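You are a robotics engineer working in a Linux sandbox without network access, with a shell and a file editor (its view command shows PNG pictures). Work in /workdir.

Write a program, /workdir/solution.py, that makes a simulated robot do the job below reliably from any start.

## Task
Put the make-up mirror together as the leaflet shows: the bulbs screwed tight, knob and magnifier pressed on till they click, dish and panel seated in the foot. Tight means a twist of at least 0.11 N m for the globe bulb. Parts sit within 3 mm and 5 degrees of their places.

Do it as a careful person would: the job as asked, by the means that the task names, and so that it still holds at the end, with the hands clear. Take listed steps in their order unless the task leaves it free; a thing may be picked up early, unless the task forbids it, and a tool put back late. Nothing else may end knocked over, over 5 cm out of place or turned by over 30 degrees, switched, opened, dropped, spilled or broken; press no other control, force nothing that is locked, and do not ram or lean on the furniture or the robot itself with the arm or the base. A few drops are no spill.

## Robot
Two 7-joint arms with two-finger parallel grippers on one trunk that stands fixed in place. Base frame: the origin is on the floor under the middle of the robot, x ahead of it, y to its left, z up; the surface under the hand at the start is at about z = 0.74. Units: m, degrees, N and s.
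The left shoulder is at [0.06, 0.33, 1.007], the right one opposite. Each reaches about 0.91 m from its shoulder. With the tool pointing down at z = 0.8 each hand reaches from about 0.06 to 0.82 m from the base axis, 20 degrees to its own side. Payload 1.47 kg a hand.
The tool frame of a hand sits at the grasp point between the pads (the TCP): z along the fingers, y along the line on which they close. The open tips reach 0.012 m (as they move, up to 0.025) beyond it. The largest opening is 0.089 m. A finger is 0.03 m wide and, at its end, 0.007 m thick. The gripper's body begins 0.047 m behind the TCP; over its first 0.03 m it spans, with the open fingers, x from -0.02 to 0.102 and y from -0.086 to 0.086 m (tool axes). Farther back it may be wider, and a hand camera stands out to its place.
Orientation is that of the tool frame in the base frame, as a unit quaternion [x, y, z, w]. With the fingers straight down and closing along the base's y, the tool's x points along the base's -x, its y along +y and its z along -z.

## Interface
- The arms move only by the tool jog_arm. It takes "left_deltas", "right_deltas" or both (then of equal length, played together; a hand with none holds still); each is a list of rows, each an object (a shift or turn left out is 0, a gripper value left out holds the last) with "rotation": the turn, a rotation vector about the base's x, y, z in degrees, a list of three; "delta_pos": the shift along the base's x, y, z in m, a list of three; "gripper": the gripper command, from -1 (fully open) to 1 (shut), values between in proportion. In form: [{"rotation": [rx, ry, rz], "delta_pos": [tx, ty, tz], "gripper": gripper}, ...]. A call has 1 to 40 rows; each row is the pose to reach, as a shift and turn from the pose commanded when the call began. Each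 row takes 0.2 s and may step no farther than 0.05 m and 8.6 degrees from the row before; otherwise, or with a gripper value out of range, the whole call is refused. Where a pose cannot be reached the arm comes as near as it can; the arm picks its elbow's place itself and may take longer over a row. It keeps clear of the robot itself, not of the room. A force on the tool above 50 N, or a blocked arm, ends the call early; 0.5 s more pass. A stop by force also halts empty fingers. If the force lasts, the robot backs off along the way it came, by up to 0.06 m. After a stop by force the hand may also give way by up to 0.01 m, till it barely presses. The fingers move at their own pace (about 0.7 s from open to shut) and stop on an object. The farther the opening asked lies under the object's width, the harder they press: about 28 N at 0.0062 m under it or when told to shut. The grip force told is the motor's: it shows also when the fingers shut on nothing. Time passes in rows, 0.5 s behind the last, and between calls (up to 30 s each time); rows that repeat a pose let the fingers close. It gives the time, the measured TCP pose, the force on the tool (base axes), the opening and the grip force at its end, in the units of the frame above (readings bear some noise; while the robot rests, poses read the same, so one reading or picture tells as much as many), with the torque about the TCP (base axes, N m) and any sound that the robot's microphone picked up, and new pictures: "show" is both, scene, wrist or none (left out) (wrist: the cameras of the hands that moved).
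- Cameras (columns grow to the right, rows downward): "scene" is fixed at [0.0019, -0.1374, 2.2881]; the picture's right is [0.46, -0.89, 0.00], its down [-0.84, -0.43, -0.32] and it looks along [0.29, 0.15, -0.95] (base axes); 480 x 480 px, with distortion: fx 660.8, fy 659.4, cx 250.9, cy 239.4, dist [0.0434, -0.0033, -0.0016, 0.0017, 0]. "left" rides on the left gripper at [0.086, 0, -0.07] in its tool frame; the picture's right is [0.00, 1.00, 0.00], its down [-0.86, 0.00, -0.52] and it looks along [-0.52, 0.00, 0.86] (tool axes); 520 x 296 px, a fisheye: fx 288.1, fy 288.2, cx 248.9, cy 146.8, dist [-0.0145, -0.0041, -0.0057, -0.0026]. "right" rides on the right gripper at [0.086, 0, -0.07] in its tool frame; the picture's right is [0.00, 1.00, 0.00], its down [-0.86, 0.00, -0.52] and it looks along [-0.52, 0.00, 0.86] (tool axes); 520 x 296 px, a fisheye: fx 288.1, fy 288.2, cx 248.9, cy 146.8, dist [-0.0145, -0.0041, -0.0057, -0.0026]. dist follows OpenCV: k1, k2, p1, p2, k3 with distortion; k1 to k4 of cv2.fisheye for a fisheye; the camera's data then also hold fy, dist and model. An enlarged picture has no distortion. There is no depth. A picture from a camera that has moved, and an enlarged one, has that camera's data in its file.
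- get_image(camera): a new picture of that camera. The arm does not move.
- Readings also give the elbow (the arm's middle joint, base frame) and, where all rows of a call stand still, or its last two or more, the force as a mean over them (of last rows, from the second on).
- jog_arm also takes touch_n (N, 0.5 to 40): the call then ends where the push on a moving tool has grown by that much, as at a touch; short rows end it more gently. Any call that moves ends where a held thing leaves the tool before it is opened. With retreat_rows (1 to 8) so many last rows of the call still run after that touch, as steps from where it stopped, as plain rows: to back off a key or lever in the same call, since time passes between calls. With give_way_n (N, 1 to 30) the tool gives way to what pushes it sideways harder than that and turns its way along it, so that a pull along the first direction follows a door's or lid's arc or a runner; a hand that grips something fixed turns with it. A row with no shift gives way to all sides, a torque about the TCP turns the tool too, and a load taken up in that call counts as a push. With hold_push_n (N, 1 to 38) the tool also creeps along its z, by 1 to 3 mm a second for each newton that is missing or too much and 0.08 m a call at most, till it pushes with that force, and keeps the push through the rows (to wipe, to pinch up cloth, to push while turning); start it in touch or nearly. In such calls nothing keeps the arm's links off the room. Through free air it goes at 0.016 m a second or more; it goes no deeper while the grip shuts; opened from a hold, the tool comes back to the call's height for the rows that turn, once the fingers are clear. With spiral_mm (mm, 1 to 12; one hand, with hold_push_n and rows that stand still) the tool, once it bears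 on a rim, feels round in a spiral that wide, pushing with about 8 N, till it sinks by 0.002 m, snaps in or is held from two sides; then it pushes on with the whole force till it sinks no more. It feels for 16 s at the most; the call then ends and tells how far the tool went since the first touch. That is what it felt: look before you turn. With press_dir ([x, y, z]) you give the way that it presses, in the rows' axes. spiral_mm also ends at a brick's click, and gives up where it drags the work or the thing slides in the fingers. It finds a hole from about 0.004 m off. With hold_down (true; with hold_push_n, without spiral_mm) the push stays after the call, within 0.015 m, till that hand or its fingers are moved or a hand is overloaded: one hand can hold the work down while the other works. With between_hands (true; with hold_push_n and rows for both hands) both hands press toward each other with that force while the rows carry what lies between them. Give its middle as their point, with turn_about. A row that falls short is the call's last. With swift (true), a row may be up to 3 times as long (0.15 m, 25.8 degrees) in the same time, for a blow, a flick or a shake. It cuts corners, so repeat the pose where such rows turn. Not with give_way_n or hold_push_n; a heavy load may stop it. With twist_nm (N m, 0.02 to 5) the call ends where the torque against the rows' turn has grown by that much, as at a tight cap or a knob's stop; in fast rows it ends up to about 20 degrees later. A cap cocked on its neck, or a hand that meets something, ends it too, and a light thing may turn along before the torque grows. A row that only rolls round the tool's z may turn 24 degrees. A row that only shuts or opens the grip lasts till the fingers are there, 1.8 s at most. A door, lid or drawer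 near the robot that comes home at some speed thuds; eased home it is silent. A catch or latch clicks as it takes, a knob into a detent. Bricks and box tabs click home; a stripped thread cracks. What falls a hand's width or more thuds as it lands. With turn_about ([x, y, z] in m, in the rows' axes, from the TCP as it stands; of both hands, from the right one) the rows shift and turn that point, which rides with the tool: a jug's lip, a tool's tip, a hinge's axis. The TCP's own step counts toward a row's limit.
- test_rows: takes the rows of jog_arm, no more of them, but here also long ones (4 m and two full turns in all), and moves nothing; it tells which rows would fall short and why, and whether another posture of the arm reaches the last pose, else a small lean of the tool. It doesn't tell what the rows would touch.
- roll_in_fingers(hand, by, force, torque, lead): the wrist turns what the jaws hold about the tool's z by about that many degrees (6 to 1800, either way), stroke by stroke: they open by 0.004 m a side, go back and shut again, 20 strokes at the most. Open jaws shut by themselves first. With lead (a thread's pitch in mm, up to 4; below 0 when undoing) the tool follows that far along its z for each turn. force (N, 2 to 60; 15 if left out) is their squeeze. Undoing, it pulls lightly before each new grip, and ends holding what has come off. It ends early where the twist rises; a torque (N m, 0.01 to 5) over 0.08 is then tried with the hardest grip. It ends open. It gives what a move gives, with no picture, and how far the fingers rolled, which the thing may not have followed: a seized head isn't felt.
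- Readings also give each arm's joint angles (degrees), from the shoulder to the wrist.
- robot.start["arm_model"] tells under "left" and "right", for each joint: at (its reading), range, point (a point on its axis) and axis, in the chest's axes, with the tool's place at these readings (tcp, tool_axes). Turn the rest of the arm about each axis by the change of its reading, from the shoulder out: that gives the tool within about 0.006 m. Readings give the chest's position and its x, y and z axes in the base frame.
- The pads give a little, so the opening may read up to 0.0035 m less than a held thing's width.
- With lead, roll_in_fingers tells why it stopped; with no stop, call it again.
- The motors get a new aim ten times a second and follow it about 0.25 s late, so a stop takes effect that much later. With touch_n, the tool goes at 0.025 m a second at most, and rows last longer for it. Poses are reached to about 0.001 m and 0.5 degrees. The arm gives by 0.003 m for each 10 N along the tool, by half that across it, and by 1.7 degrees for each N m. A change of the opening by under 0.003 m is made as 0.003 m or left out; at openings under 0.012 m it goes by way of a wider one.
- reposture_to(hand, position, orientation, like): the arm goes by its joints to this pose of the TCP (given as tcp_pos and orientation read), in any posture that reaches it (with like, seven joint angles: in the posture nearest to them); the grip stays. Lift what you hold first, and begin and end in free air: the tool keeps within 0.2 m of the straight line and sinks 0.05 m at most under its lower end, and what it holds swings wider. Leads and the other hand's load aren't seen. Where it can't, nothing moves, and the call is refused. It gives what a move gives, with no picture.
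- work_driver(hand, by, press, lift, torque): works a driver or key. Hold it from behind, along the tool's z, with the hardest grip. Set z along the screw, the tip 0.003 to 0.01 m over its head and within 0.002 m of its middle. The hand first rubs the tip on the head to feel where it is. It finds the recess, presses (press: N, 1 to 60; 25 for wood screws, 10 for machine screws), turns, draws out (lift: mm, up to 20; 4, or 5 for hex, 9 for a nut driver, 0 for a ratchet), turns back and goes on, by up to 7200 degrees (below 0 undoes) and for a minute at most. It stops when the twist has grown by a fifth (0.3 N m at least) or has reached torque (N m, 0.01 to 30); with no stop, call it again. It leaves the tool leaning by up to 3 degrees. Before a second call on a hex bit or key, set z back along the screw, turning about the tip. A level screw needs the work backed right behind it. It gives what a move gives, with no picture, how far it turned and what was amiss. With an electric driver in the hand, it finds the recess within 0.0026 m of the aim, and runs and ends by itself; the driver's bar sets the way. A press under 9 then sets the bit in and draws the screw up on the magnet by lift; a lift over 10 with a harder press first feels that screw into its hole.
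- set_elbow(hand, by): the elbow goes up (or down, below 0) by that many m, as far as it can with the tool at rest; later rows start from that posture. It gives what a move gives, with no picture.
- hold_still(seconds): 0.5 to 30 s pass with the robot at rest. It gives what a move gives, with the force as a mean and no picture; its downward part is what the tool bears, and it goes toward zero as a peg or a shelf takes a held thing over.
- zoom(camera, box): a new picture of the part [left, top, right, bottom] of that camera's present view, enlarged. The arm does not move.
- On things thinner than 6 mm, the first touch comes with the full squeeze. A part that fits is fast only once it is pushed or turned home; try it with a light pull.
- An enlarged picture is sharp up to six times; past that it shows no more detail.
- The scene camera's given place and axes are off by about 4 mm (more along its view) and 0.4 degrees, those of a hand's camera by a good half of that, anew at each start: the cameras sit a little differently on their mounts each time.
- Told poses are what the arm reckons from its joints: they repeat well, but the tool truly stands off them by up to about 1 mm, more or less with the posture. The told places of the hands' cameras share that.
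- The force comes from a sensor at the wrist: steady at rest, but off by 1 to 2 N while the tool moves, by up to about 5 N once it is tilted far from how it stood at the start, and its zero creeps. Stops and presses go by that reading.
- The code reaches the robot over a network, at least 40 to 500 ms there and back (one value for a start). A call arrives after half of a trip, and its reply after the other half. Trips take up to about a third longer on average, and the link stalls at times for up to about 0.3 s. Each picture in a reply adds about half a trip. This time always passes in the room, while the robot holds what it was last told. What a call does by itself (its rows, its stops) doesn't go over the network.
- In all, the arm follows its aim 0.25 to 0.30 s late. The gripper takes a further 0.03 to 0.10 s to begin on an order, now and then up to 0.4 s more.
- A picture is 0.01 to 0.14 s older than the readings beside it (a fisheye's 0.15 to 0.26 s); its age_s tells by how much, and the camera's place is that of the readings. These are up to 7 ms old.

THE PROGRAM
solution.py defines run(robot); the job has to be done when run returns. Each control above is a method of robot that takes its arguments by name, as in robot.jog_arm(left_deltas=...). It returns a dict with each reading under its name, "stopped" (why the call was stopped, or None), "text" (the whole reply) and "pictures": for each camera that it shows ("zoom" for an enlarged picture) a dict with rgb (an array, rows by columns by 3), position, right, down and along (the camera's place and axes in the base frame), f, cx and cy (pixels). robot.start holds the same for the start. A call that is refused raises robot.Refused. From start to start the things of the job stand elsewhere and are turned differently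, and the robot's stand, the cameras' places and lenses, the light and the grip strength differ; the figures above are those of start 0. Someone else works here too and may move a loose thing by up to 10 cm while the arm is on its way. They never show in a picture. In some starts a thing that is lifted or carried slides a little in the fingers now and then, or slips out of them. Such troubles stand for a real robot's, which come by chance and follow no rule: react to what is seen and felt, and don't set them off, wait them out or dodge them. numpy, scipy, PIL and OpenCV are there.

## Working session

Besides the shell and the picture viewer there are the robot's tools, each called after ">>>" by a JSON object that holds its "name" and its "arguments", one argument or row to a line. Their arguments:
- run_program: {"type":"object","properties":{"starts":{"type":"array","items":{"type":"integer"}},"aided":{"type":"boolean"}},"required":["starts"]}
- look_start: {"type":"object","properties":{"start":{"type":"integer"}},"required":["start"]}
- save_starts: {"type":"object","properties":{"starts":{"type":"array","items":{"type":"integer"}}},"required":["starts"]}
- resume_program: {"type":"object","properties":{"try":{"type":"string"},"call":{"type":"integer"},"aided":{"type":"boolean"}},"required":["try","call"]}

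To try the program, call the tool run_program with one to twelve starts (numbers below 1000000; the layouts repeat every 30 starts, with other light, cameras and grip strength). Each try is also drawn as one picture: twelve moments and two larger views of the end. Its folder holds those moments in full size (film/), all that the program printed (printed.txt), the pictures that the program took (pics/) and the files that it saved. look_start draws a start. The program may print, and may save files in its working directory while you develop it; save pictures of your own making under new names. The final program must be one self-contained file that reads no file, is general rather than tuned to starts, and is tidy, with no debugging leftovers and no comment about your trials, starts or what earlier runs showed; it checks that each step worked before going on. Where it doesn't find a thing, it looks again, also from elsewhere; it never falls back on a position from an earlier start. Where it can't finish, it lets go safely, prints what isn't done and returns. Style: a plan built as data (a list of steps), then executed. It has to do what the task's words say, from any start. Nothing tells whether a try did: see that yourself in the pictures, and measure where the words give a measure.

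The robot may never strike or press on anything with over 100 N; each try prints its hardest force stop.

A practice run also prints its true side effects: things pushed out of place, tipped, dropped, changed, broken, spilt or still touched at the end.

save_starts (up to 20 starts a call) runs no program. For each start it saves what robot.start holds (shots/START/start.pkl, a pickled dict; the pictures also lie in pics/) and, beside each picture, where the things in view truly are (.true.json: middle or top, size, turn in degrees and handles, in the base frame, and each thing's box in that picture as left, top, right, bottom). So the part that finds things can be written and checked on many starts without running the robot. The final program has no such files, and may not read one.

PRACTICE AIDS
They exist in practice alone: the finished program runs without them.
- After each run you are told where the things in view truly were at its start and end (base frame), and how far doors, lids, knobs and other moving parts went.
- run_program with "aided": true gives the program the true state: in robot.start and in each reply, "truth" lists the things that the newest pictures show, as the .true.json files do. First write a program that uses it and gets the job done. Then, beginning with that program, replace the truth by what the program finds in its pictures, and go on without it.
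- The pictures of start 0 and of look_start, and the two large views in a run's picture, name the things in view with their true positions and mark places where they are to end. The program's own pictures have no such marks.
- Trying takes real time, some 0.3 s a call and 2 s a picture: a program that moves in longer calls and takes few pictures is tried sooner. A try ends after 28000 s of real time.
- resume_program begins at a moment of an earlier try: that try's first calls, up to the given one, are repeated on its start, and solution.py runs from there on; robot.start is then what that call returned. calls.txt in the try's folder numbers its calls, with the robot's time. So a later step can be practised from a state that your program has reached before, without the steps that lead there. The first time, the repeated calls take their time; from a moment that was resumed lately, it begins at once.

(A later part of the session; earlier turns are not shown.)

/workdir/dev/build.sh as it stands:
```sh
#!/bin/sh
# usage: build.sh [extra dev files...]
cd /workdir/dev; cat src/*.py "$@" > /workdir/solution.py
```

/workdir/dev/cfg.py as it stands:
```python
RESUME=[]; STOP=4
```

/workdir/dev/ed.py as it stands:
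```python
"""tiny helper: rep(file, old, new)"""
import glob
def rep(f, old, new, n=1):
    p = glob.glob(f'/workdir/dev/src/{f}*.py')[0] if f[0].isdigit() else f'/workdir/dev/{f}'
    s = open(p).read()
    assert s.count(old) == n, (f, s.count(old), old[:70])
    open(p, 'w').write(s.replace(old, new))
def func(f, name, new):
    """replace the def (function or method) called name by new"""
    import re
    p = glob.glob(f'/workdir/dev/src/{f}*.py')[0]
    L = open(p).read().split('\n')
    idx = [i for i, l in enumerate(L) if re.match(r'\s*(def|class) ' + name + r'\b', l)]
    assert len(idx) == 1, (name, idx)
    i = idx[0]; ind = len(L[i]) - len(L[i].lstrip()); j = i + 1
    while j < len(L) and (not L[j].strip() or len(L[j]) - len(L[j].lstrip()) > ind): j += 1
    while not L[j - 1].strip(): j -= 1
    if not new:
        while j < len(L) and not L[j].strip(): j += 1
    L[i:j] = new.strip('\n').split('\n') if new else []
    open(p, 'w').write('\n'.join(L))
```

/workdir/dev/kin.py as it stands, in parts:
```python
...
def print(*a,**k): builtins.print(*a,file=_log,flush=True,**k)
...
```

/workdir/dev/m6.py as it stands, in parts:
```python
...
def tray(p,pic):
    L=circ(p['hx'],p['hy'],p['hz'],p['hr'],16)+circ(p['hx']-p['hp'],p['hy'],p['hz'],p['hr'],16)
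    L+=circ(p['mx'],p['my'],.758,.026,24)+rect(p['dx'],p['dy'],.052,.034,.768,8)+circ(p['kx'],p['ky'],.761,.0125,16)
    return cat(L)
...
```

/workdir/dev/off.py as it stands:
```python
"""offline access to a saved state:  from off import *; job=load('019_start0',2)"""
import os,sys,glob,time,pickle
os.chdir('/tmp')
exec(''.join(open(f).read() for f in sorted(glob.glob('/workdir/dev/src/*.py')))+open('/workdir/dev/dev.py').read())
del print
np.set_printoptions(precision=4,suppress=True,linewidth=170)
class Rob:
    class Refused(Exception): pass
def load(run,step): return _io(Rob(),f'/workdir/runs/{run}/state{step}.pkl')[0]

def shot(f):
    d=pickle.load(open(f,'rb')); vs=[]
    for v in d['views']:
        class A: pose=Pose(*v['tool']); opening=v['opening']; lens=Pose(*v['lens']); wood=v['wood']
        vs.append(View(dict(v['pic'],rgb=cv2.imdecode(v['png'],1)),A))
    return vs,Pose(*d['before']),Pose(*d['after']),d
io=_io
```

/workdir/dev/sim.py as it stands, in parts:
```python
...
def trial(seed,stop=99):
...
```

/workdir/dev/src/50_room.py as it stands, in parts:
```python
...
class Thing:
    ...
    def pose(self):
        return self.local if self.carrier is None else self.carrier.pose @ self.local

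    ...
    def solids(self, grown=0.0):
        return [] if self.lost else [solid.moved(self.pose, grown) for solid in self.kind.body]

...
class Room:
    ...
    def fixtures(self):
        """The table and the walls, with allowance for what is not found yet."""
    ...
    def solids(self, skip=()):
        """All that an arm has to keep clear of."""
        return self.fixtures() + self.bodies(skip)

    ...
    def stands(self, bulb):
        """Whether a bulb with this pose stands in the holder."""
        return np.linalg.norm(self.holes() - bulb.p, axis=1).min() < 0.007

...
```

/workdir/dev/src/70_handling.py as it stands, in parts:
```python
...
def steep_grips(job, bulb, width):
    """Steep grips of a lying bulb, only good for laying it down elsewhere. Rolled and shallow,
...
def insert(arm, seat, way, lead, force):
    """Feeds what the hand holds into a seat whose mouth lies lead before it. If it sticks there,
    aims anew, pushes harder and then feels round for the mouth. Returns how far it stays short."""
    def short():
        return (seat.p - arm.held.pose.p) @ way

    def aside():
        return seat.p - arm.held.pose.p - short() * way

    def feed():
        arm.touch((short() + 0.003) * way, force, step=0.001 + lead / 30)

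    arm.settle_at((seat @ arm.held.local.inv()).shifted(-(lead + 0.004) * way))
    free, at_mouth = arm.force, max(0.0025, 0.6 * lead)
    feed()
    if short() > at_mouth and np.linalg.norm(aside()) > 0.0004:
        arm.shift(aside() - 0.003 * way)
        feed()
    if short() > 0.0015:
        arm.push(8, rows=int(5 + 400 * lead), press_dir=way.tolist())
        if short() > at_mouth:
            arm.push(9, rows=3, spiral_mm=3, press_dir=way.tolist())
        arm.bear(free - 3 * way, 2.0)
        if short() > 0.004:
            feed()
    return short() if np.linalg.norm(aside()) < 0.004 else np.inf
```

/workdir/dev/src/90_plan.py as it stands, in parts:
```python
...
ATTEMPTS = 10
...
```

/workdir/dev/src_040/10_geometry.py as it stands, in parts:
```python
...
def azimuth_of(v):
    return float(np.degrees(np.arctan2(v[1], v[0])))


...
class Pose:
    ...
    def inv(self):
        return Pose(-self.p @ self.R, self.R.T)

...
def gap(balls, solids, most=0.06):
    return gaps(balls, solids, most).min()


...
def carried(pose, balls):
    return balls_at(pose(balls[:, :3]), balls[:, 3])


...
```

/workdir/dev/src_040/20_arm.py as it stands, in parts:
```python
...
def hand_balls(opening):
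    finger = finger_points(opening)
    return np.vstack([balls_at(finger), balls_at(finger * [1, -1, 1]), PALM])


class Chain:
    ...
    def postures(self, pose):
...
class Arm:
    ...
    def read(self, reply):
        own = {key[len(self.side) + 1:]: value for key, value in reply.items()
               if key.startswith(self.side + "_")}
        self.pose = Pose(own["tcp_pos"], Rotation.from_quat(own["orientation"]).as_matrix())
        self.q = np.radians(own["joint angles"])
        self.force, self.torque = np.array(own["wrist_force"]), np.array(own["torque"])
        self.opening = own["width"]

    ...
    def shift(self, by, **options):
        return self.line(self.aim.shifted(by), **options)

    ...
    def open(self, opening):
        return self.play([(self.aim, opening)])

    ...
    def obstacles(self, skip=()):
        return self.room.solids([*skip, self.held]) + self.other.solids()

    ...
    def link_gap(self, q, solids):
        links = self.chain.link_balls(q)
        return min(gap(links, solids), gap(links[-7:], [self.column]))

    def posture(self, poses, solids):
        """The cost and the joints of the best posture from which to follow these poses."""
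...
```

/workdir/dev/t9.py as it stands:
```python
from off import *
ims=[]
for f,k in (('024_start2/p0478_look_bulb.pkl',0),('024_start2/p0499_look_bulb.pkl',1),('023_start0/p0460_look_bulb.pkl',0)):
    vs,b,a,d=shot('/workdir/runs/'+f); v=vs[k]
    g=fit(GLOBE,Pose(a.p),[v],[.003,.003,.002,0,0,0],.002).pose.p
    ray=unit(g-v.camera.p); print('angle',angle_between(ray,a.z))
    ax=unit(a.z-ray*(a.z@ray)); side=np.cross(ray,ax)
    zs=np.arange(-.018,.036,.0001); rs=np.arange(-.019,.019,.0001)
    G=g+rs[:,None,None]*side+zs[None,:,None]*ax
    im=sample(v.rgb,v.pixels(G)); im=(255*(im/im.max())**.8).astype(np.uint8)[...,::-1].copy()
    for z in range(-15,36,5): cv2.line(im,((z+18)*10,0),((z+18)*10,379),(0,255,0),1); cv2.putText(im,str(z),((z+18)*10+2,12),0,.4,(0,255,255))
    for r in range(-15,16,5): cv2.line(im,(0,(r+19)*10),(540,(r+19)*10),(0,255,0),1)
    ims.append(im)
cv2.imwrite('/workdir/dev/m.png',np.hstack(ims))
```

```bash
cd /workdir/dev; python3 - <<'EOF'
from ed import *
rep('70','arm.shift(aside() - 0.003 * way)','arm.shift(aside() / 2 - 0.003 * way)')
EOF
wc -l /tmp/s0.txt; grep "|\|FAIL" /tmp/s0.txt; pgrep -af sim.py; cat /tmp/t9.py; sed -n 1,80p sim.py
```

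```text
140 /tmp/s0.txt
167 FAIL at 11 35s moves 327 stand [0.15 0.  ] foam 0.59,0.38,-96 work 0.50,0.15,-70 | 10x screw in bulb 5: there is no room to grip the bulb
196 FAIL at 1 28s moves 2 stand [ 0.05 -0.1 ] foam 0.41,0.25,-109 work - | 10x stand the foot facing the robot: there is no free place to build the mirror
243 FAIL at 11 38s moves 343 stand [0.15 0.  ] foam 0.53,0.37,-94 work 0.54,0.14,-90 | 10x screw in bulb 5: there is no room to grip the bulb
import sys
src=open('/workdir/dev/sim.py').read().split("if __name__")[0]; exec(src)
def wrap(n):
    f=globals()[n]
    def g(job,*a,**k):
        t=a[0] if a else job.right.held
        sys.stdout.write(f'{n} {t.name} {t.pose.p} z {t.pose.z} {[x.__name__ for x in a[1:2] if callable(x)]}\n'); sys.stdout.flush()
        try: r=f(job,*a,**k)
        except Trouble as e: sys.stdout.write(f'   {n} -> {e}\n'); raise
        sys.stdout.write(f'   {n} done {t.pose.p} {t.pose.z}\n'); G[0]=job
        return r
    globals()[n]=g
G=[0]
for n in ('take','lay_down','stand_up'): wrap(n)
_l=layout
def layout(job,seed):
    s=_l(job,seed); room=job.room
    sys.stdout.write(f'tray {room.tray.pose.p} {azimuth_of(room.tray.pose.x)} wall {room.wall} leaflet {room.leaflet.pose.p}\n')
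    for t in room.things[4:]: sys.stdout.write(f'    {t.name} {t.pose.p} {room.tray.pose.inv()(t.pose.p)} {t.pose.z}\n')
    return s
trial(int(sys.argv[1]))
"""kinematic stand-in with perfect sight:  python3 sim.py first last [from_step stop_step]"""
import os,sys,glob,time,pickle,traceback
os.environ['OMP_NUM_THREADS']=os.environ['OPENBLAS_NUM_THREADS']='1'
exec(''.join(open(f).read() for f in sorted(glob.glob(os.environ.get('SRC','/workdir/dev/src')+'/*.py'))))
np.set_printoptions(precision=3,suppress=True,linewidth=170)
V=int(os.environ.get('V',0))
class Fake:
    class Refused(Exception): pass
    def __init__(s,n):
        s.start=pickle.load(open(f'/workdir/shots/{n}/start.pkl','rb')); s.r=dict(s.start,stopped=None,text=''); s.n=0; s.twist=0
    def set(s,arm,pose,q):
        h=arm.side; s.r[h+'_tcp_pos']=pose.p; s.r[h+'_orientation']=Rotation.from_matrix(pose.R).as_quat(); s.r[h+'_joint angles']=np.degrees(q)
    def reposture_to(s,hand,position,orientation,like):
        s.n+=1; s.set(getattr(s.job,hand),Pose(position,Rotation.from_quat(orientation).as_matrix()),np.radians(like)); return dict(s.r)
    def hold_still(s,seconds): return dict(s.r)
    def jog_arm(s,left_deltas=None,right_deltas=None,**k):
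        s.n+=1; arm=s.job.left if left_deltas else s.job.right; q=arm.q[None]; text=''; stopped=None; pose=arm.pose
        for row in left_deltas or right_deltas:
            goal=Pose(arm.aim.p+row['delta_pos'],Rotation.from_rotvec(row['rotation'],degrees=True).as_matrix()@arm.aim.R)
            q2,ok=arm.chain.solve(goal,q)
            if not ok[0] or arm.chain.slack(q2[0])<0 or np.abs(q2-q).max()>0.9:
                text='out of reach'
                if V: print('   short',sys._getframe(4).f_code.co_name,goal.p,np.degrees(q[0]).round(),np.degrees(q2[0]).round(),ok)
                break
            if 'twist_nm' in k:
                s.twist+=np.degrees(q2[0,6]-q[0,6])
            q,pose=q2,goal
            if 'gripper' in row: s.r[arm.side+'_width']=(1-row['gripper'])/2*FULL_OPENING; s.r[arm.side+'_torque']=np.zeros(3)
            if 'twist_nm' in k and s.twist>900:
                s.twist=0; stopped='twist'; s.r[arm.side+'_torque']=-0.3*pose.z; break
        s.set(arm,pose,q[0]); return dict(s.r,text=text,stopped=stopped)
def _grip(self,width):
    self.open(width-0.001); self.width=width
Arm.grip=_grip
def _touch(self,by,force,step=0.002):
    who=sys._getframe(1).f_code.co_name
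    d={'press_home':0.004,'set_foot_down':0.006,'lay_down':0.006}.get(who)
    self.shift(unit(by)*d if d else by,step=0.01); return bool(d)
Arm.touch=_touch
def _push(self,*a,**k): self.snaps+=1
Arm.push=_push; Arm.bear=lambda *a,**k:None; Arm.view=lambda *a,**k:None; Arm.calibrate=lambda s:None
def _look(self,arm,thing,earlier=()):
    if thing.kind is BULB and not thing.carrier and not self.room.stands(thing.pose):
        thing.put(Pose([*thing.pose.p[:2],self.room.floor_at(thing.pose.p)+0.0165],thing.pose.R))
Job.look=_look; Job.measure=Job.confirm=Job.check_hand=lambda *a,**k:None; Job.align=lambda s,a,t,v:v
def insert(arm,seat,way,lead,force):
    g=seat@arm.held.local.inv(); arm.settle_at(g.shifted(-(lead+0.004)*way)); arm.line(g); return 0.0
def is_caught(*a): return True
def look_over(job,thing):
    arm, middle = job.right, thing.pose.p
    across = azimuth_of(thing.pose.z) + 90 if thing.kind is BULB else 180
    arm.aim_camera(middle, [(abs(off) / 40 + (rise - 55) / 15 * (thing.kind is BULB), middle + 0.24 * heading(across + side + off, rise))
                            for side, off, rise in product((0, 180), (0, 35, -35), (55, 75))], range(0, 360, 45))
    job.look(arm,thing)
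def search(job): pass
def overlap(room,thing,pose,least):
    others=[t for t in room.things if t is not thing and not t.lost]
    own=carried(pose,thing.kind.balls())
    for t in others:
        solids=t.solids()
        if t is room.tray and thing.kind.small: solids=solids[:1]+solids[2:]
        if gap(own,solids)<max(least,0.02*(t is room.leaflet)) or gap(carried(t.pose,t.kind.balls()),[s.moved(pose) for s in thing.kind.body])<(least if t is not room.tray or not thing.kind.small else 0): return True
def layout(job,seed):
    r=np.random.default_rng(seed); room=job.room; u=lambda a: r.uniform(-1,1,np.shape(a))*a
    s=np.array([r.choice([0,.05,.1,.15]),r.choice([0,0,0,-.05,-.05,-.1])])
    room.wall=-0.5+0.8*s[1]
    def place(thing,make,least):
        for _ in range(3000):
            pose=make()
            if not overlap(room,thing,pose,least): return thing.put(pose)
        raise SystemExit('no layout')
    room.tray.put(flat([*(s+[.398,-.125]+u([.025,.017])),TABLE+TRAY.height],u(9.)))
    place(room.panel,lambda:flat([*(s+[.404,.39]+u([.055,.045])),TABLE+PANEL.height],-90+u(23.)),0.01); room.foam.put(room.panel.pose)
    place(room.leaflet,lambda:flat([*(s+[.643,.14]+u([.04,.07])),TABLE],-90+u(16.)),0.01)
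    place(room.foot,lambda:flat([*(s+[.41,.13]+u([.07,.06])),TABLE+FOOT.height],u(180.)),0.008)
    T=room.tray.pose
    room.knob.put(flat(T([-.078,-.056,-.013+KNOB.height]),0))
    holes=room.holes(); order=[1,3,5]+list(r.permutation([0,2,4])); k=r.choice([3,3,3,4,4,5])
    for b,i in zip(room.bulbs[:k],order): b.put(Pose(holes[i],THREAD_DOWN))
    def spot(h):
```

```bash
cd /workdir/dev; (timeout 280 python3 /tmp/t9.py 167 > /tmp/a167.txt 2>&1 &  timeout 280 python3 /tmp/t9.py 243 > /tmp/a243.txt 2>&1; wait); head -12 /tmp/a167.txt; grep -v "^    " /tmp/a167.txt | tail -22 | head -12; echo; head -12 /tmp/a243.txt; grep -v "^    " /tmp/a243.txt | tail -22 | head -12; sed -n 80,130p sim.py
```

```text
tray [ 0.555 -0.122  0.757] -6.195767004910068 wall -0.5 leaflet [0.817 0.199 0.74 ]
    knob [ 0.472 -0.17   0.761] [-0.078 -0.056  0.004] [0. 0. 1.]
    dish [ 0.524 -0.307  0.764] [-0.011 -0.187  0.007] [0. 0. 1.]
    magnifier [ 0.611 -0.291  0.754] [ 0.073 -0.161 -0.003] [0. 0. 1.]
    bulb [ 0.502 -0.044  0.779] [-0.062  0.072  0.022] [-0. -0. -1.]
    bulb [ 0.563 -0.051  0.779] [0.    0.072 0.022] [-0. -0. -1.]
    bulb [ 0.625 -0.058  0.779] [0.062 0.072 0.022] [-0. -0. -1.]
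    bulb [ 0.619 -0.114  0.779] [0.062 0.015 0.022] [-0. -0. -1.]
    bulb [ 0.697 -0.12   0.756] [ 0.14   0.017 -0.001] [-0.293 -0.956  0.017]
    bulb [ 0.693 -0.255  0.756] [ 0.151 -0.117 -0.001] [ 0.772 -0.635  0.017]
take knob [ 0.472 -0.17   0.761] z [0. 0. 1.] ['flat_grips']
   take done [ 0.472 -0.17   0.826] [0. 0. 1.]
take bulb [ 0.697 -0.12   0.756] z [-0.293 -0.956  0.017] ['steep_grips']
   take -> there is no room to grip the bulb
   stand_up -> there is no room to grip the bulb
stand_up bulb [ 0.697 -0.12   0.756] z [-0.293 -0.956  0.017] []
take bulb [ 0.697 -0.12   0.756] z [-0.293 -0.956  0.017] ['leaning_grips']
   take -> there is no room to grip the bulb
take bulb [ 0.697 -0.12   0.756] z [-0.293 -0.956  0.017] ['steep_grips']
   take -> there is no room to grip the bulb
   stand_up -> there is no room to grip the bulb
stand_up bulb [ 0.697 -0.12   0.756] z [-0.293 -0.956  0.017] []
take bulb [ 0.697 -0.12   0.756] z [-0.293 -0.956  0.017] ['leaning_grips']
   take -> there is no room to grip the bulb

tray [ 0.567 -0.114  0.757] 7.63892782339981 wall -0.5 leaflet [0.814 0.173 0.74 ]
    knob [ 0.497 -0.18   0.761] [-0.078 -0.056  0.004] [0. 0. 1.]
    dish [ 0.737 -0.26   0.764] [ 0.149 -0.167  0.007] [0. 0. 1.]
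    magnifier [ 0.584 -0.255  0.754] [-0.002 -0.142 -0.003] [0. 0. 1.]
    bulb [ 0.496 -0.051  0.779] [-0.062  0.072  0.022] [-0. -0. -1.]
    bulb [ 0.557 -0.043  0.779] [0.    0.072 0.022] [-0. -0. -1.]
    bulb [ 0.619 -0.034  0.779] [0.062 0.072 0.022] [-0. -0. -1.]
    bulb [ 0.626 -0.091  0.779] [0.062 0.015 0.022] [-0. -0. -1.]
    bulb [ 0.629 -0.183  0.76 ] [ 0.052 -0.077  0.003] [ 0.096  0.983 -0.156]
    bulb [ 0.706 -0.074  0.756] [ 0.143  0.021 -0.001] [-0.654  0.757  0.017]
take knob [ 0.497 -0.18   0.761] z [0. 0. 1.] ['flat_grips']
   take done [ 0.497 -0.18   0.826] [0. 0. 1.]
take bulb [ 0.706 -0.074  0.756] z [-0.654  0.757  0.017] ['steep_grips']
   take -> there is no room to grip the bulb
   stand_up -> there is no room to grip the bulb
stand_up bulb [ 0.706 -0.074  0.756] z [-0.654  0.757  0.017] []
take bulb [ 0.706 -0.074  0.756] z [-0.654  0.757  0.017] ['leaning_grips']
   take -> there is no room to grip the bulb
take bulb [ 0.706 -0.074  0.756] z [-0.654  0.757  0.017] ['steep_grips']
   take -> there is no room to grip the bulb
   stand_up -> there is no room to grip the bulb
stand_up bulb [ 0.706 -0.074  0.756] z [-0.654  0.757  0.017] []
take bulb [ 0.706 -0.074  0.756] z [-0.654  0.757  0.017] ['leaning_grips']
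   take -> there is no room to grip the bulb
    def spot(h):
        while True:
            p=T([r.uniform(-.09,.17),r.uniform(-.2,.05),0]); f=room.floor_at(p)
            if f<TABLE+.01: return [*p[:2],f+h]
    for t in (room.dish,room.magnifier): place(t,lambda:flat(spot(t.kind.height),u(180.)),0.003)
    for b in room.bulbs[k:]:
        def make():
            a=u(180.); return Pose(spot(.0165),axes(heading(a,r.choice([1,1,1,1,1,-19,-19,-9,8,30])),heading(a+90)))
        place(b,make,0.003)
    return s
def trial(seed,stop=99):
    robot=Fake(seed%30); job=robot.job=Job(robot); s=layout(job,seed); room=job.room; t0=time.time(); said=[]
    globals()['print']=lambda *a: (said.append(' '.join(map(str,a))), V and sys.stdout.write(said[-1]+'\n'))
    ok='ok'
    for i,step in enumerate(PLAN[:stop+1]):
        pickle.dump(0,open(os.devnull,'wb'))
        if V: print('== step',i,step.name,robot.n)
        try: good=attempt(job,step)
        except Exception: good=False; said.append(traceback.format_exc())
        if not good:
            ok=f'FAIL at {i}'
            if not os.environ.get('KEEP'):
                give_up(job); ok+=' STILL HOLDS'*bool(job.right.held or job.left.held)
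            break
    del globals()['print']
    P=lambda t:f'{t.p[0]:.2f},{t.p[1]:.2f},{azimuth_of(t.x):.0f}'
    count={m:said.count(m) for m in said}
    print(seed,ok,f'{time.time()-t0:.0f}s moves {robot.n} stand {s} foam {P(room.foam.pose)} work',P(job.work_place) if job.work_place else '-',*([] if V else [f'| {n}x {m}' for m,n in count.items()]),flush=True)
    return job
if __name__=='__main__':
    a=[int(x) for x in sys.argv[1:]]
    for seed in range(a[0],a[1]): trial(seed,*a[2:])
```

```bash
cd /workdir/dev; cat > /tmp/t10.py <<'EOF'
import sys,collections
src=open('/workdir/dev/sim.py').read().split("if __name__")[0]; exec(src)
os.environ['KEEP']='1'; ATTEMPTS=1
job=trial(int(sys.argv[1])); room=job.room; arm=job.right
b=min((bulb for bulb in room.bulbs if not bulb.carrier), key=lambda bulb: (not room.stands(bulb.pose), -bulb.pose.p[1]))
print(b.pose.p,b.pose.z,'leaflet',room.leaflet.pose.p,azimuth_of(room.leaflet.pose.x), room.leaflet.pose.inv()(b.pose.p), room.tray.pose.inv()(b.pose.p))
groups={'fix':room.fixtures(),'left':arm.other.solids(),**{t.name+str(i):t.solids() for i,t in enumerate(room.things) if t is not b}}
hand=hand_balls(0.04); C=collections.Counter(); 
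for cost,poses in steep_grips(job,b,0.033):
    bad=tuple(n for n,s in groups.items() if min(gap(carried(p,hand),s) for p in poses)<0.001)
    C[bad]+=1
    if not bad: print('free',cost,arm.posture(poses,arm.obstacles([b]))[0])
print(C)
EOF
python3 /tmp/t10.py 167 > /tmp/b1.txt & python3 /tmp/t10.py 243 > /tmp/b2.txt; wait; tail -8 /tmp/b1.txt /tmp/b2.txt 2>/dev/null || (tail -n 8 /tmp/b1.txt; tail -n 8 /tmp/b2.txt)
```

```text
free 4.1899999999999995 inf
free 4.46 inf
free 3.59 inf
free 4.07 inf
free 4.46 inf
free 4.1899999999999995 inf
free 4.46 inf
Counter({('fix', 'tray0'): 230, ('tray0',): 187, (): 28, ('fix',): 20, ('fix', 'tray0', 'bulb12'): 14, ('tray0', 'bulb12'): 1})
free 4.07 inf
free 2.19 inf
free 4.1899999999999995 inf
free 4.46 inf
free 2.19 inf
free 4.1899999999999995 inf
free 4.46 inf
Counter({('fix', 'tray0'): 174, ('tray0',): 164, (): 40, ('fix',): 24, ('fix', 'left', 'tray0'): 24, ('fix', 'tray0', 'panel1'): 20, ('fix', 'tray0', 'panel1', 'bulb8'): 16, ('fix', 'left', 'tray0', 'panel1'): 6, ('left', 'tray0', 'panel1'): 4, ('tray0', 'panel1'): 4, ('left', 'tray0'): 4})
```

```bash
cd /workdir/dev; python3 - <<'EOF'
s=open('/tmp/t10.py').read()
s=s.replace("    if not bad: print('free',cost,arm.posture(poses,arm.obstacles([b]))[0])","""    if not bad:
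        Q=[arm.chain.postures(p) for p in poses]
        print('free %.1f'%cost,poses[-1].z,poses[-1].x,[len(q) for q in Q],[{n:round(arm.link_gap(q,s),3) for n,s in groups.items() if arm.link_gap(q,s)<0.01} for q in Q[-1][:2]])""")
open('/tmp/t10.py','w').write(s)
EOF
python3 /tmp/t10.py 167 > /tmp/b1.txt & python3 /tmp/t10.py 243 > /tmp/b2.txt; wait; cut -c1-200 /tmp/b1.txt | awk 'NR<3 || NR%3==0'; cut -c1-200 /tmp/b2.txt | awk 'NR<3 || NR%3==0'
```

```text
167 FAIL at 11 16s moves 279 stand [0.15 0.  ] foam 0.59,0.38,-96 work 0.50,0.15,-70 | 1x screw in bulb 5: there is no room to grip the bulb
[ 0.697 -0.12   0.756] [-0.293 -0.956  0.017] leaflet [0.817 0.199 0.74 ] -96.20590215084374 [ 0.33  -0.086  0.016] [ 0.14   0.017 -0.001]
free 2.8 [-0.247  0.076 -0.966] [-0.294 -0.956  0.   ] [0, 0, 0] []
free 3.4 [-0.406  0.029 -0.914] [-0.071 -0.997  0.   ] [0, 0, 0] []
free 3.7 [-0.258  0.018 -0.966] [-0.071 -0.997  0.   ] [0, 0, 0] []
free 2.8 [-0.247  0.076 -0.966] [ 0.294  0.956 -0.   ] [0, 0, 0] []
free 3.4 [-0.406  0.029 -0.914] [ 0.071  0.997 -0.   ] [0, 0, 0] []
free 3.7 [-0.258  0.018 -0.966] [ 0.071  0.997 -0.   ] [0, 0, 0] []
free 3.6 [-0.346 -0.099 -0.933] [-0.426 -0.87   0.25 ] [0, 0, 0] []
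free 4.2 [-0.346 -0.099 -0.933] [-0.426 -0.87   0.25 ] [0, 0, 0] []
free 4.1 [-0.452 -0.132 -0.882] [ 0.183  0.954 -0.236] [0, 0, 0] []
free 4.5 [-0.47  -0.027 -0.882] [ 0.393  0.889 -0.236] [0, 0, 0] []
243 FAIL at 11 14s moves 283 stand [0.15 0.  ] foam 0.53,0.37,-94 work 0.54,0.14,-90 | 1x screw in bulb 5: there is no room to grip the bulb
[ 0.706 -0.074  0.756] [-0.654  0.757  0.017] leaflet [0.814 0.173 0.74 ] -83.19343662657252 [ 0.233 -0.137  0.016] [ 0.143  0.021 -0.001]
free 2.8 [-0.196 -0.169 -0.966] [-0.654  0.757  0.   ] [0, 0, 0] []
free 3.1 [-0.229 -0.121 -0.966] [-0.467  0.884  0.   ] [0, 0, 0] []
free 4.0 [-0.24  -0.328 -0.914] [-0.807  0.59   0.   ] [0, 0, 0] []
free 3.0 [-0.308 -0.266 -0.914] [ 0.654 -0.757 -0.   ] [0, 0, 0] []
free 3.4 [-0.36  -0.19  -0.914] [ 0.467 -0.884 -0.   ] [0, 0, 0] []
free 4.0 [-0.36  -0.19  -0.914] [ 0.467 -0.884 -0.   ] [0, 0, 0] []
free 3.6 [-0.342  0.112 -0.933] [-0.392  0.885  0.25 ] [0, 0, 0] []
free 4.1 [-0.466 -0.061 -0.882] [-0.552  0.8    0.236] [0, 0, 0] []
free 4.5 [-0.441 -0.164 -0.882] [-0.718  0.655  0.236] [0, 0, 0] []
free 4.5 [-0.468  0.045 -0.882] [-0.358  0.903  0.236] [0, 0, 0] []
free 3.6 [-0.342  0.112 -0.933] [ 0.392 -0.885 -0.25 ] [0, 0, 0] []
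free 4.1 [-0.466 -0.061 -0.882] [ 0.552 -0.8   -0.236] [0, 0, 0] []
free 4.5 [-0.441 -0.164 -0.882] [ 0.718 -0.655 -0.236] [0, 0, 0] []
free 4.5 [-0.468  0.045 -0.882] [ 0.358 -0.903 -0.236] [0, 0, 0] []
```

```bash
cd /workdir/dev; sh build.sh; cp -r src src_042; cd ..; wc -l solution.py; awk 'length>100' solution.py | wc -l; grep -n -i "open(\|pickle\|import\|start [0-9]\|trial\|debug\|truth" solution.py | grep -v "arm.open\|self.open" ; python3 -m pyflakes solution.py 2>&1 | head; sed -n 1,237p solution.py
```

```text
2254 solution.py
0
7:import heapq
8:from contextlib import suppress
9:from dataclasses import dataclass
10:from itertools import product
12:import cv2
13:import numpy as np
14:from scipy.ndimage import maximum_filter
15:from scipy.spatial.transform import Rotation
477:    def open(self, opening):
2226:    for trial in range(ATTEMPTS):
2228:            if trial:
python3.13: No module named pyflakes
"""Puts the lighted make-up mirror together in the order of its leaflet.

The hand cameras find every part by fitting its outline to the edges in their pictures; the
parts are looked at again just before each grasp and each fit. Lengths are in m, angles in
degrees (joint angles in radians), forces in N.
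"""
import heapq
from contextlib import suppress
from dataclasses import dataclass
from itertools import product

import cv2
import numpy as np
from scipy.ndimage import maximum_filter
from scipy.spatial.transform import Rotation

X, Y, Z = np.eye(3)


class Trouble(Exception):
    """A step did not work; it may be tried again."""


class NoRoom(Trouble):
    """None of the ways to do a thing is within reach and clear."""


# ------------------------------------------------------------------------------- geometry

def unit(v):
    v = np.asarray(v, float)
    return v / np.linalg.norm(v, axis=-1, keepdims=True)


def distance(a, b):
    return float(np.linalg.norm(np.subtract(a, b)))


def angle_between(a, b):
    return float(np.degrees(np.arccos(np.clip(unit(a) @ unit(b), -1, 1))))


def turn(axis, degrees):
    return Rotation.from_rotvec(unit(axis) * degrees, degrees=True).as_matrix()


def heading(azimuth, elevation=0.0):
    a, e = np.radians([azimuth, elevation])
    return np.array([np.cos(a) * np.cos(e), np.sin(a) * np.cos(e), np.sin(e)])


def azimuth_of(v):
    return float(np.degrees(np.arctan2(v[1], v[0])))


def axes(z, x):
    """The orientation with this z axis and with its x axis as near to x as can be."""
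    z = unit(z)
    x = unit(x - z * (z @ x))
    return np.column_stack([x, np.cross(z, x), z])


class Pose:
    """A place and an orientation. Called with points, it takes them out of its own frame."""

    def __init__(self, p=(0, 0, 0), R=np.eye(3)):
        self.p, self.R = np.array(p, float), np.array(R, float)
        self.x, self.y, self.z = self.R.T

    def __call__(self, points):
        return np.asarray(points, float) @ self.R.T + self.p

    def __matmul__(self, other):
        return Pose(self(other.p), self.R @ other.R)

    def inv(self):
        return Pose(-self.p @ self.R, self.R.T)

    def shifted(self, by):
        return Pose(self.p + by, self.R)

    def turned(self, axis, degrees, about):
        R = turn(axis, degrees)
        return Pose(about + R @ (self.p - about), R @ self.R)

    def nudged(self, six):
        """Shifted by six[:3] and turned by the rotation vector six[3:] (rad), in its own axes."""
        return self @ Pose(six[:3], Rotation.from_rotvec(six[3:]).as_matrix())

    def turn_to(self, other):
        return Rotation.from_matrix(other.R @ self.R.T).as_rotvec(degrees=True)

    def toward(self, other, share):
        R = Rotation.from_rotvec(self.turn_to(other) * share, degrees=True).as_matrix()
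        return Pose(self.p + share * (other.p - self.p), R @ self.R)


def is_near(a, b, metres, degrees):
    return distance(a.p, b.p) < metres and np.linalg.norm(a.turn_to(b)) < degrees


def flat(p, azimuth):
    return Pose(p, turn(Z, azimuth))


def spun(degrees):
    return Pose(R=turn(Z, degrees))


class Solid:
    """A box, a cylinder round its z axis or a ball: round in none, two or three axes."""

    def __init__(self, pose, half, rounded=0, rims=(-1, 1)):
        self.pose, self.half, self.rounded, self.rims = pose, np.array(half, float), rounded, rims
        self.reach = np.abs(pose.R) @ self.half if rounded < 3 else self.half

    def moved(self, pose, grown=0.0):
        return Solid(pose @ self.pose, self.half + grown, self.rounded)

    def distance(self, points):
        local = (points - self.pose.p) @ self.pose.R
        d = np.abs(local) - self.half
        if self.rounded:
            d = d[:, self.rounded - 1:]
            d[:, 0] = np.linalg.norm(local[:, :self.rounded], axis=1) - self.half[0]
        return np.linalg.norm(np.maximum(d, 0), axis=1) + np.minimum(d.max(axis=1), 0)

    def hides(self, points, eye):
        """Which of the points cannot be seen from the eye because of this solid."""
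        start, way = (points - self.pose.p) @ self.pose.R, (eye - points) @ self.pose.R + 1e-12
        half, k = np.maximum(self.half - 0.0002, 0), self.rounded
        ends = (-half - start) / way, (half - start) / way
        enter, leave = np.minimum(*ends), np.maximum(*ends)
        if k:
            a, b = (way[:, :k] ** 2).sum(axis=1), (start * way)[:, :k].sum(axis=1)
            c = (start[:, :k] ** 2).sum(axis=1) - half[0] ** 2
            root = np.sqrt(np.maximum(b * b - a * c, 0))
            enter[:, 0], leave[:, 0] = (-b - root) / a, (-b + root) / a
        return np.maximum(enter.max(axis=1), 0) < np.minimum(leave.min(axis=1), 1)

    def outline(self, eye):
        """Points along the edges and the contour as seen from the eye, and their directions."""
        eye, (x, _, z) = self.pose.inv()(eye), self.half
        if self.rounded == 3:
            share = (x / np.linalg.norm(eye)) ** 2
            points, ways = circle(x * np.sqrt(max(1 - share, 0.01)))
            R = axes(eye, np.array([0.8, 0.53, 0.28]))
            parts = [(points @ R.T + share * eye, ways @ R.T)]
        elif self.rounded == 2:
            points, ways = circle(x)
            parts = [(points + end * Z, ways) for end in {rim * z for rim in self.rims}]
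            spread = np.degrees(np.arccos(min(1.0, x / (np.hypot(*eye[:2]) + 1e-9))))
            sides = [x * heading(azimuth_of(eye) + s * spread) for s in (-1, 1) if z and spread]
            parts += [stroke(side - z * Z, side + z * Z) for side in sides]
        else:
            corners = lattice(*[sorted({-h, h}) for h in self.half])
            parts = [stroke(a, b) for i, a in enumerate(corners) for b in corners[:i]
                     if np.count_nonzero(a - b) == 1]
        points, ways = map(np.vstack, zip(*parts, np.empty((2, 0, 3))))
        return self.pose(points), ways @ self.pose.R.T


class Spindle:
    """A surface that is turned round the z axis; its profile is rows of z and radius."""

    def __init__(self, *profile):
        corners = np.array(profile)
        self.z = np.arange(corners[0, 0], corners[-1, 0], 0.0009)
        self.radius = np.interp(self.z, *corners.T)
        self.slope = np.gradient(self.radius, self.z)

    def outline(self, eye):
        """Points along its contour as seen from the eye, and their directions."""
        cos = (self.radius + self.slope * (eye[2] - self.z)) / (np.hypot(*eye[:2]) + 1e-9)
        z, radius, slope, cos = np.tile([self.z, self.radius, self.slope, cos], 2)
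        spread = np.repeat([-1, 1], len(self.z)) * np.arccos(cos.clip(-1, 1))
        around = np.arctan2(eye[1], eye[0]) + spread
        normals = np.column_stack([np.cos(around), np.sin(around), -slope])
        points = np.column_stack([radius[:, None] * normals[:, :2], z])
        return points[abs(cos) < 1], unit(np.cross(normals, points - eye)[abs(cos) < 1])


def stroke(a, b):
    count = int(np.ceil(np.sqrt(distance(a, b) / 0.0004)))
    shares = 0.04 + 0.92 * (np.arange(count) + 0.5) / count
    return a + np.outer(shares, np.subtract(b, a)), np.tile(unit(np.subtract(b, a)), (count, 1))


def circle(radius):
    around = np.linspace(0, 2 * np.pi, int(np.sqrt(radius / 1e-5)), endpoint=False)
    spokes = np.column_stack([np.cos(around), np.sin(around), 0 * around])
    return radius * spokes, np.cross(Z, spokes)


def block(xs, ys, zs=(0, 0)):
    low, high = np.array([xs, ys, zs], float).T
    return Solid(Pose((low + high) / 2), np.abs(high - low) / 2)


def drum(radius, zs=(0, 0), at=(0, 0), rims=(-1, 1)):
    return Solid(Pose([*at, np.mean(zs)]), (radius, radius, np.ptp(zs) / 2), 2, rims)


def ball(radius, at=(0, 0, 0)):
    return Solid(Pose(at), (radius,) * 3, 3)


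def gaps(balls, solids, most):
    """How near the balls (rows of x, y, z, radius) come to each solid, or most if no nearer."""
    points, radii = balls[:, :3], balls[:, 3]
    low, high = (points - radii[:, None]).min(axis=0), (points + radii[:, None]).max(axis=0)
    middles = np.array([solid.pose.p for solid in solids])
    reaches = np.array([solid.reach for solid in solids])
    at_least = (np.maximum(low - middles, middles - high) - reaches).max(axis=1)
    result = np.full(len(solids), most)
    for i in np.flatnonzero(at_least < most):
        result[i] = min(most, (solids[i].distance(points) - radii).min())
    return result


def gap(balls, solids, most=0.06):
    return gaps(balls, solids, most).min()


def balls_at(points, radius=0.0):
    points = np.atleast_2d(points)
    return np.column_stack([points, np.broadcast_to(radius, len(points))])


def carried(pose, balls):
    return balls_at(pose(balls[:, :3]), balls[:, 3])


def lattice(xs, ys, zs):
    return np.stack(np.meshgrid(xs, ys, zs, indexing="ij"), axis=-1).reshape(-1, 3)
```

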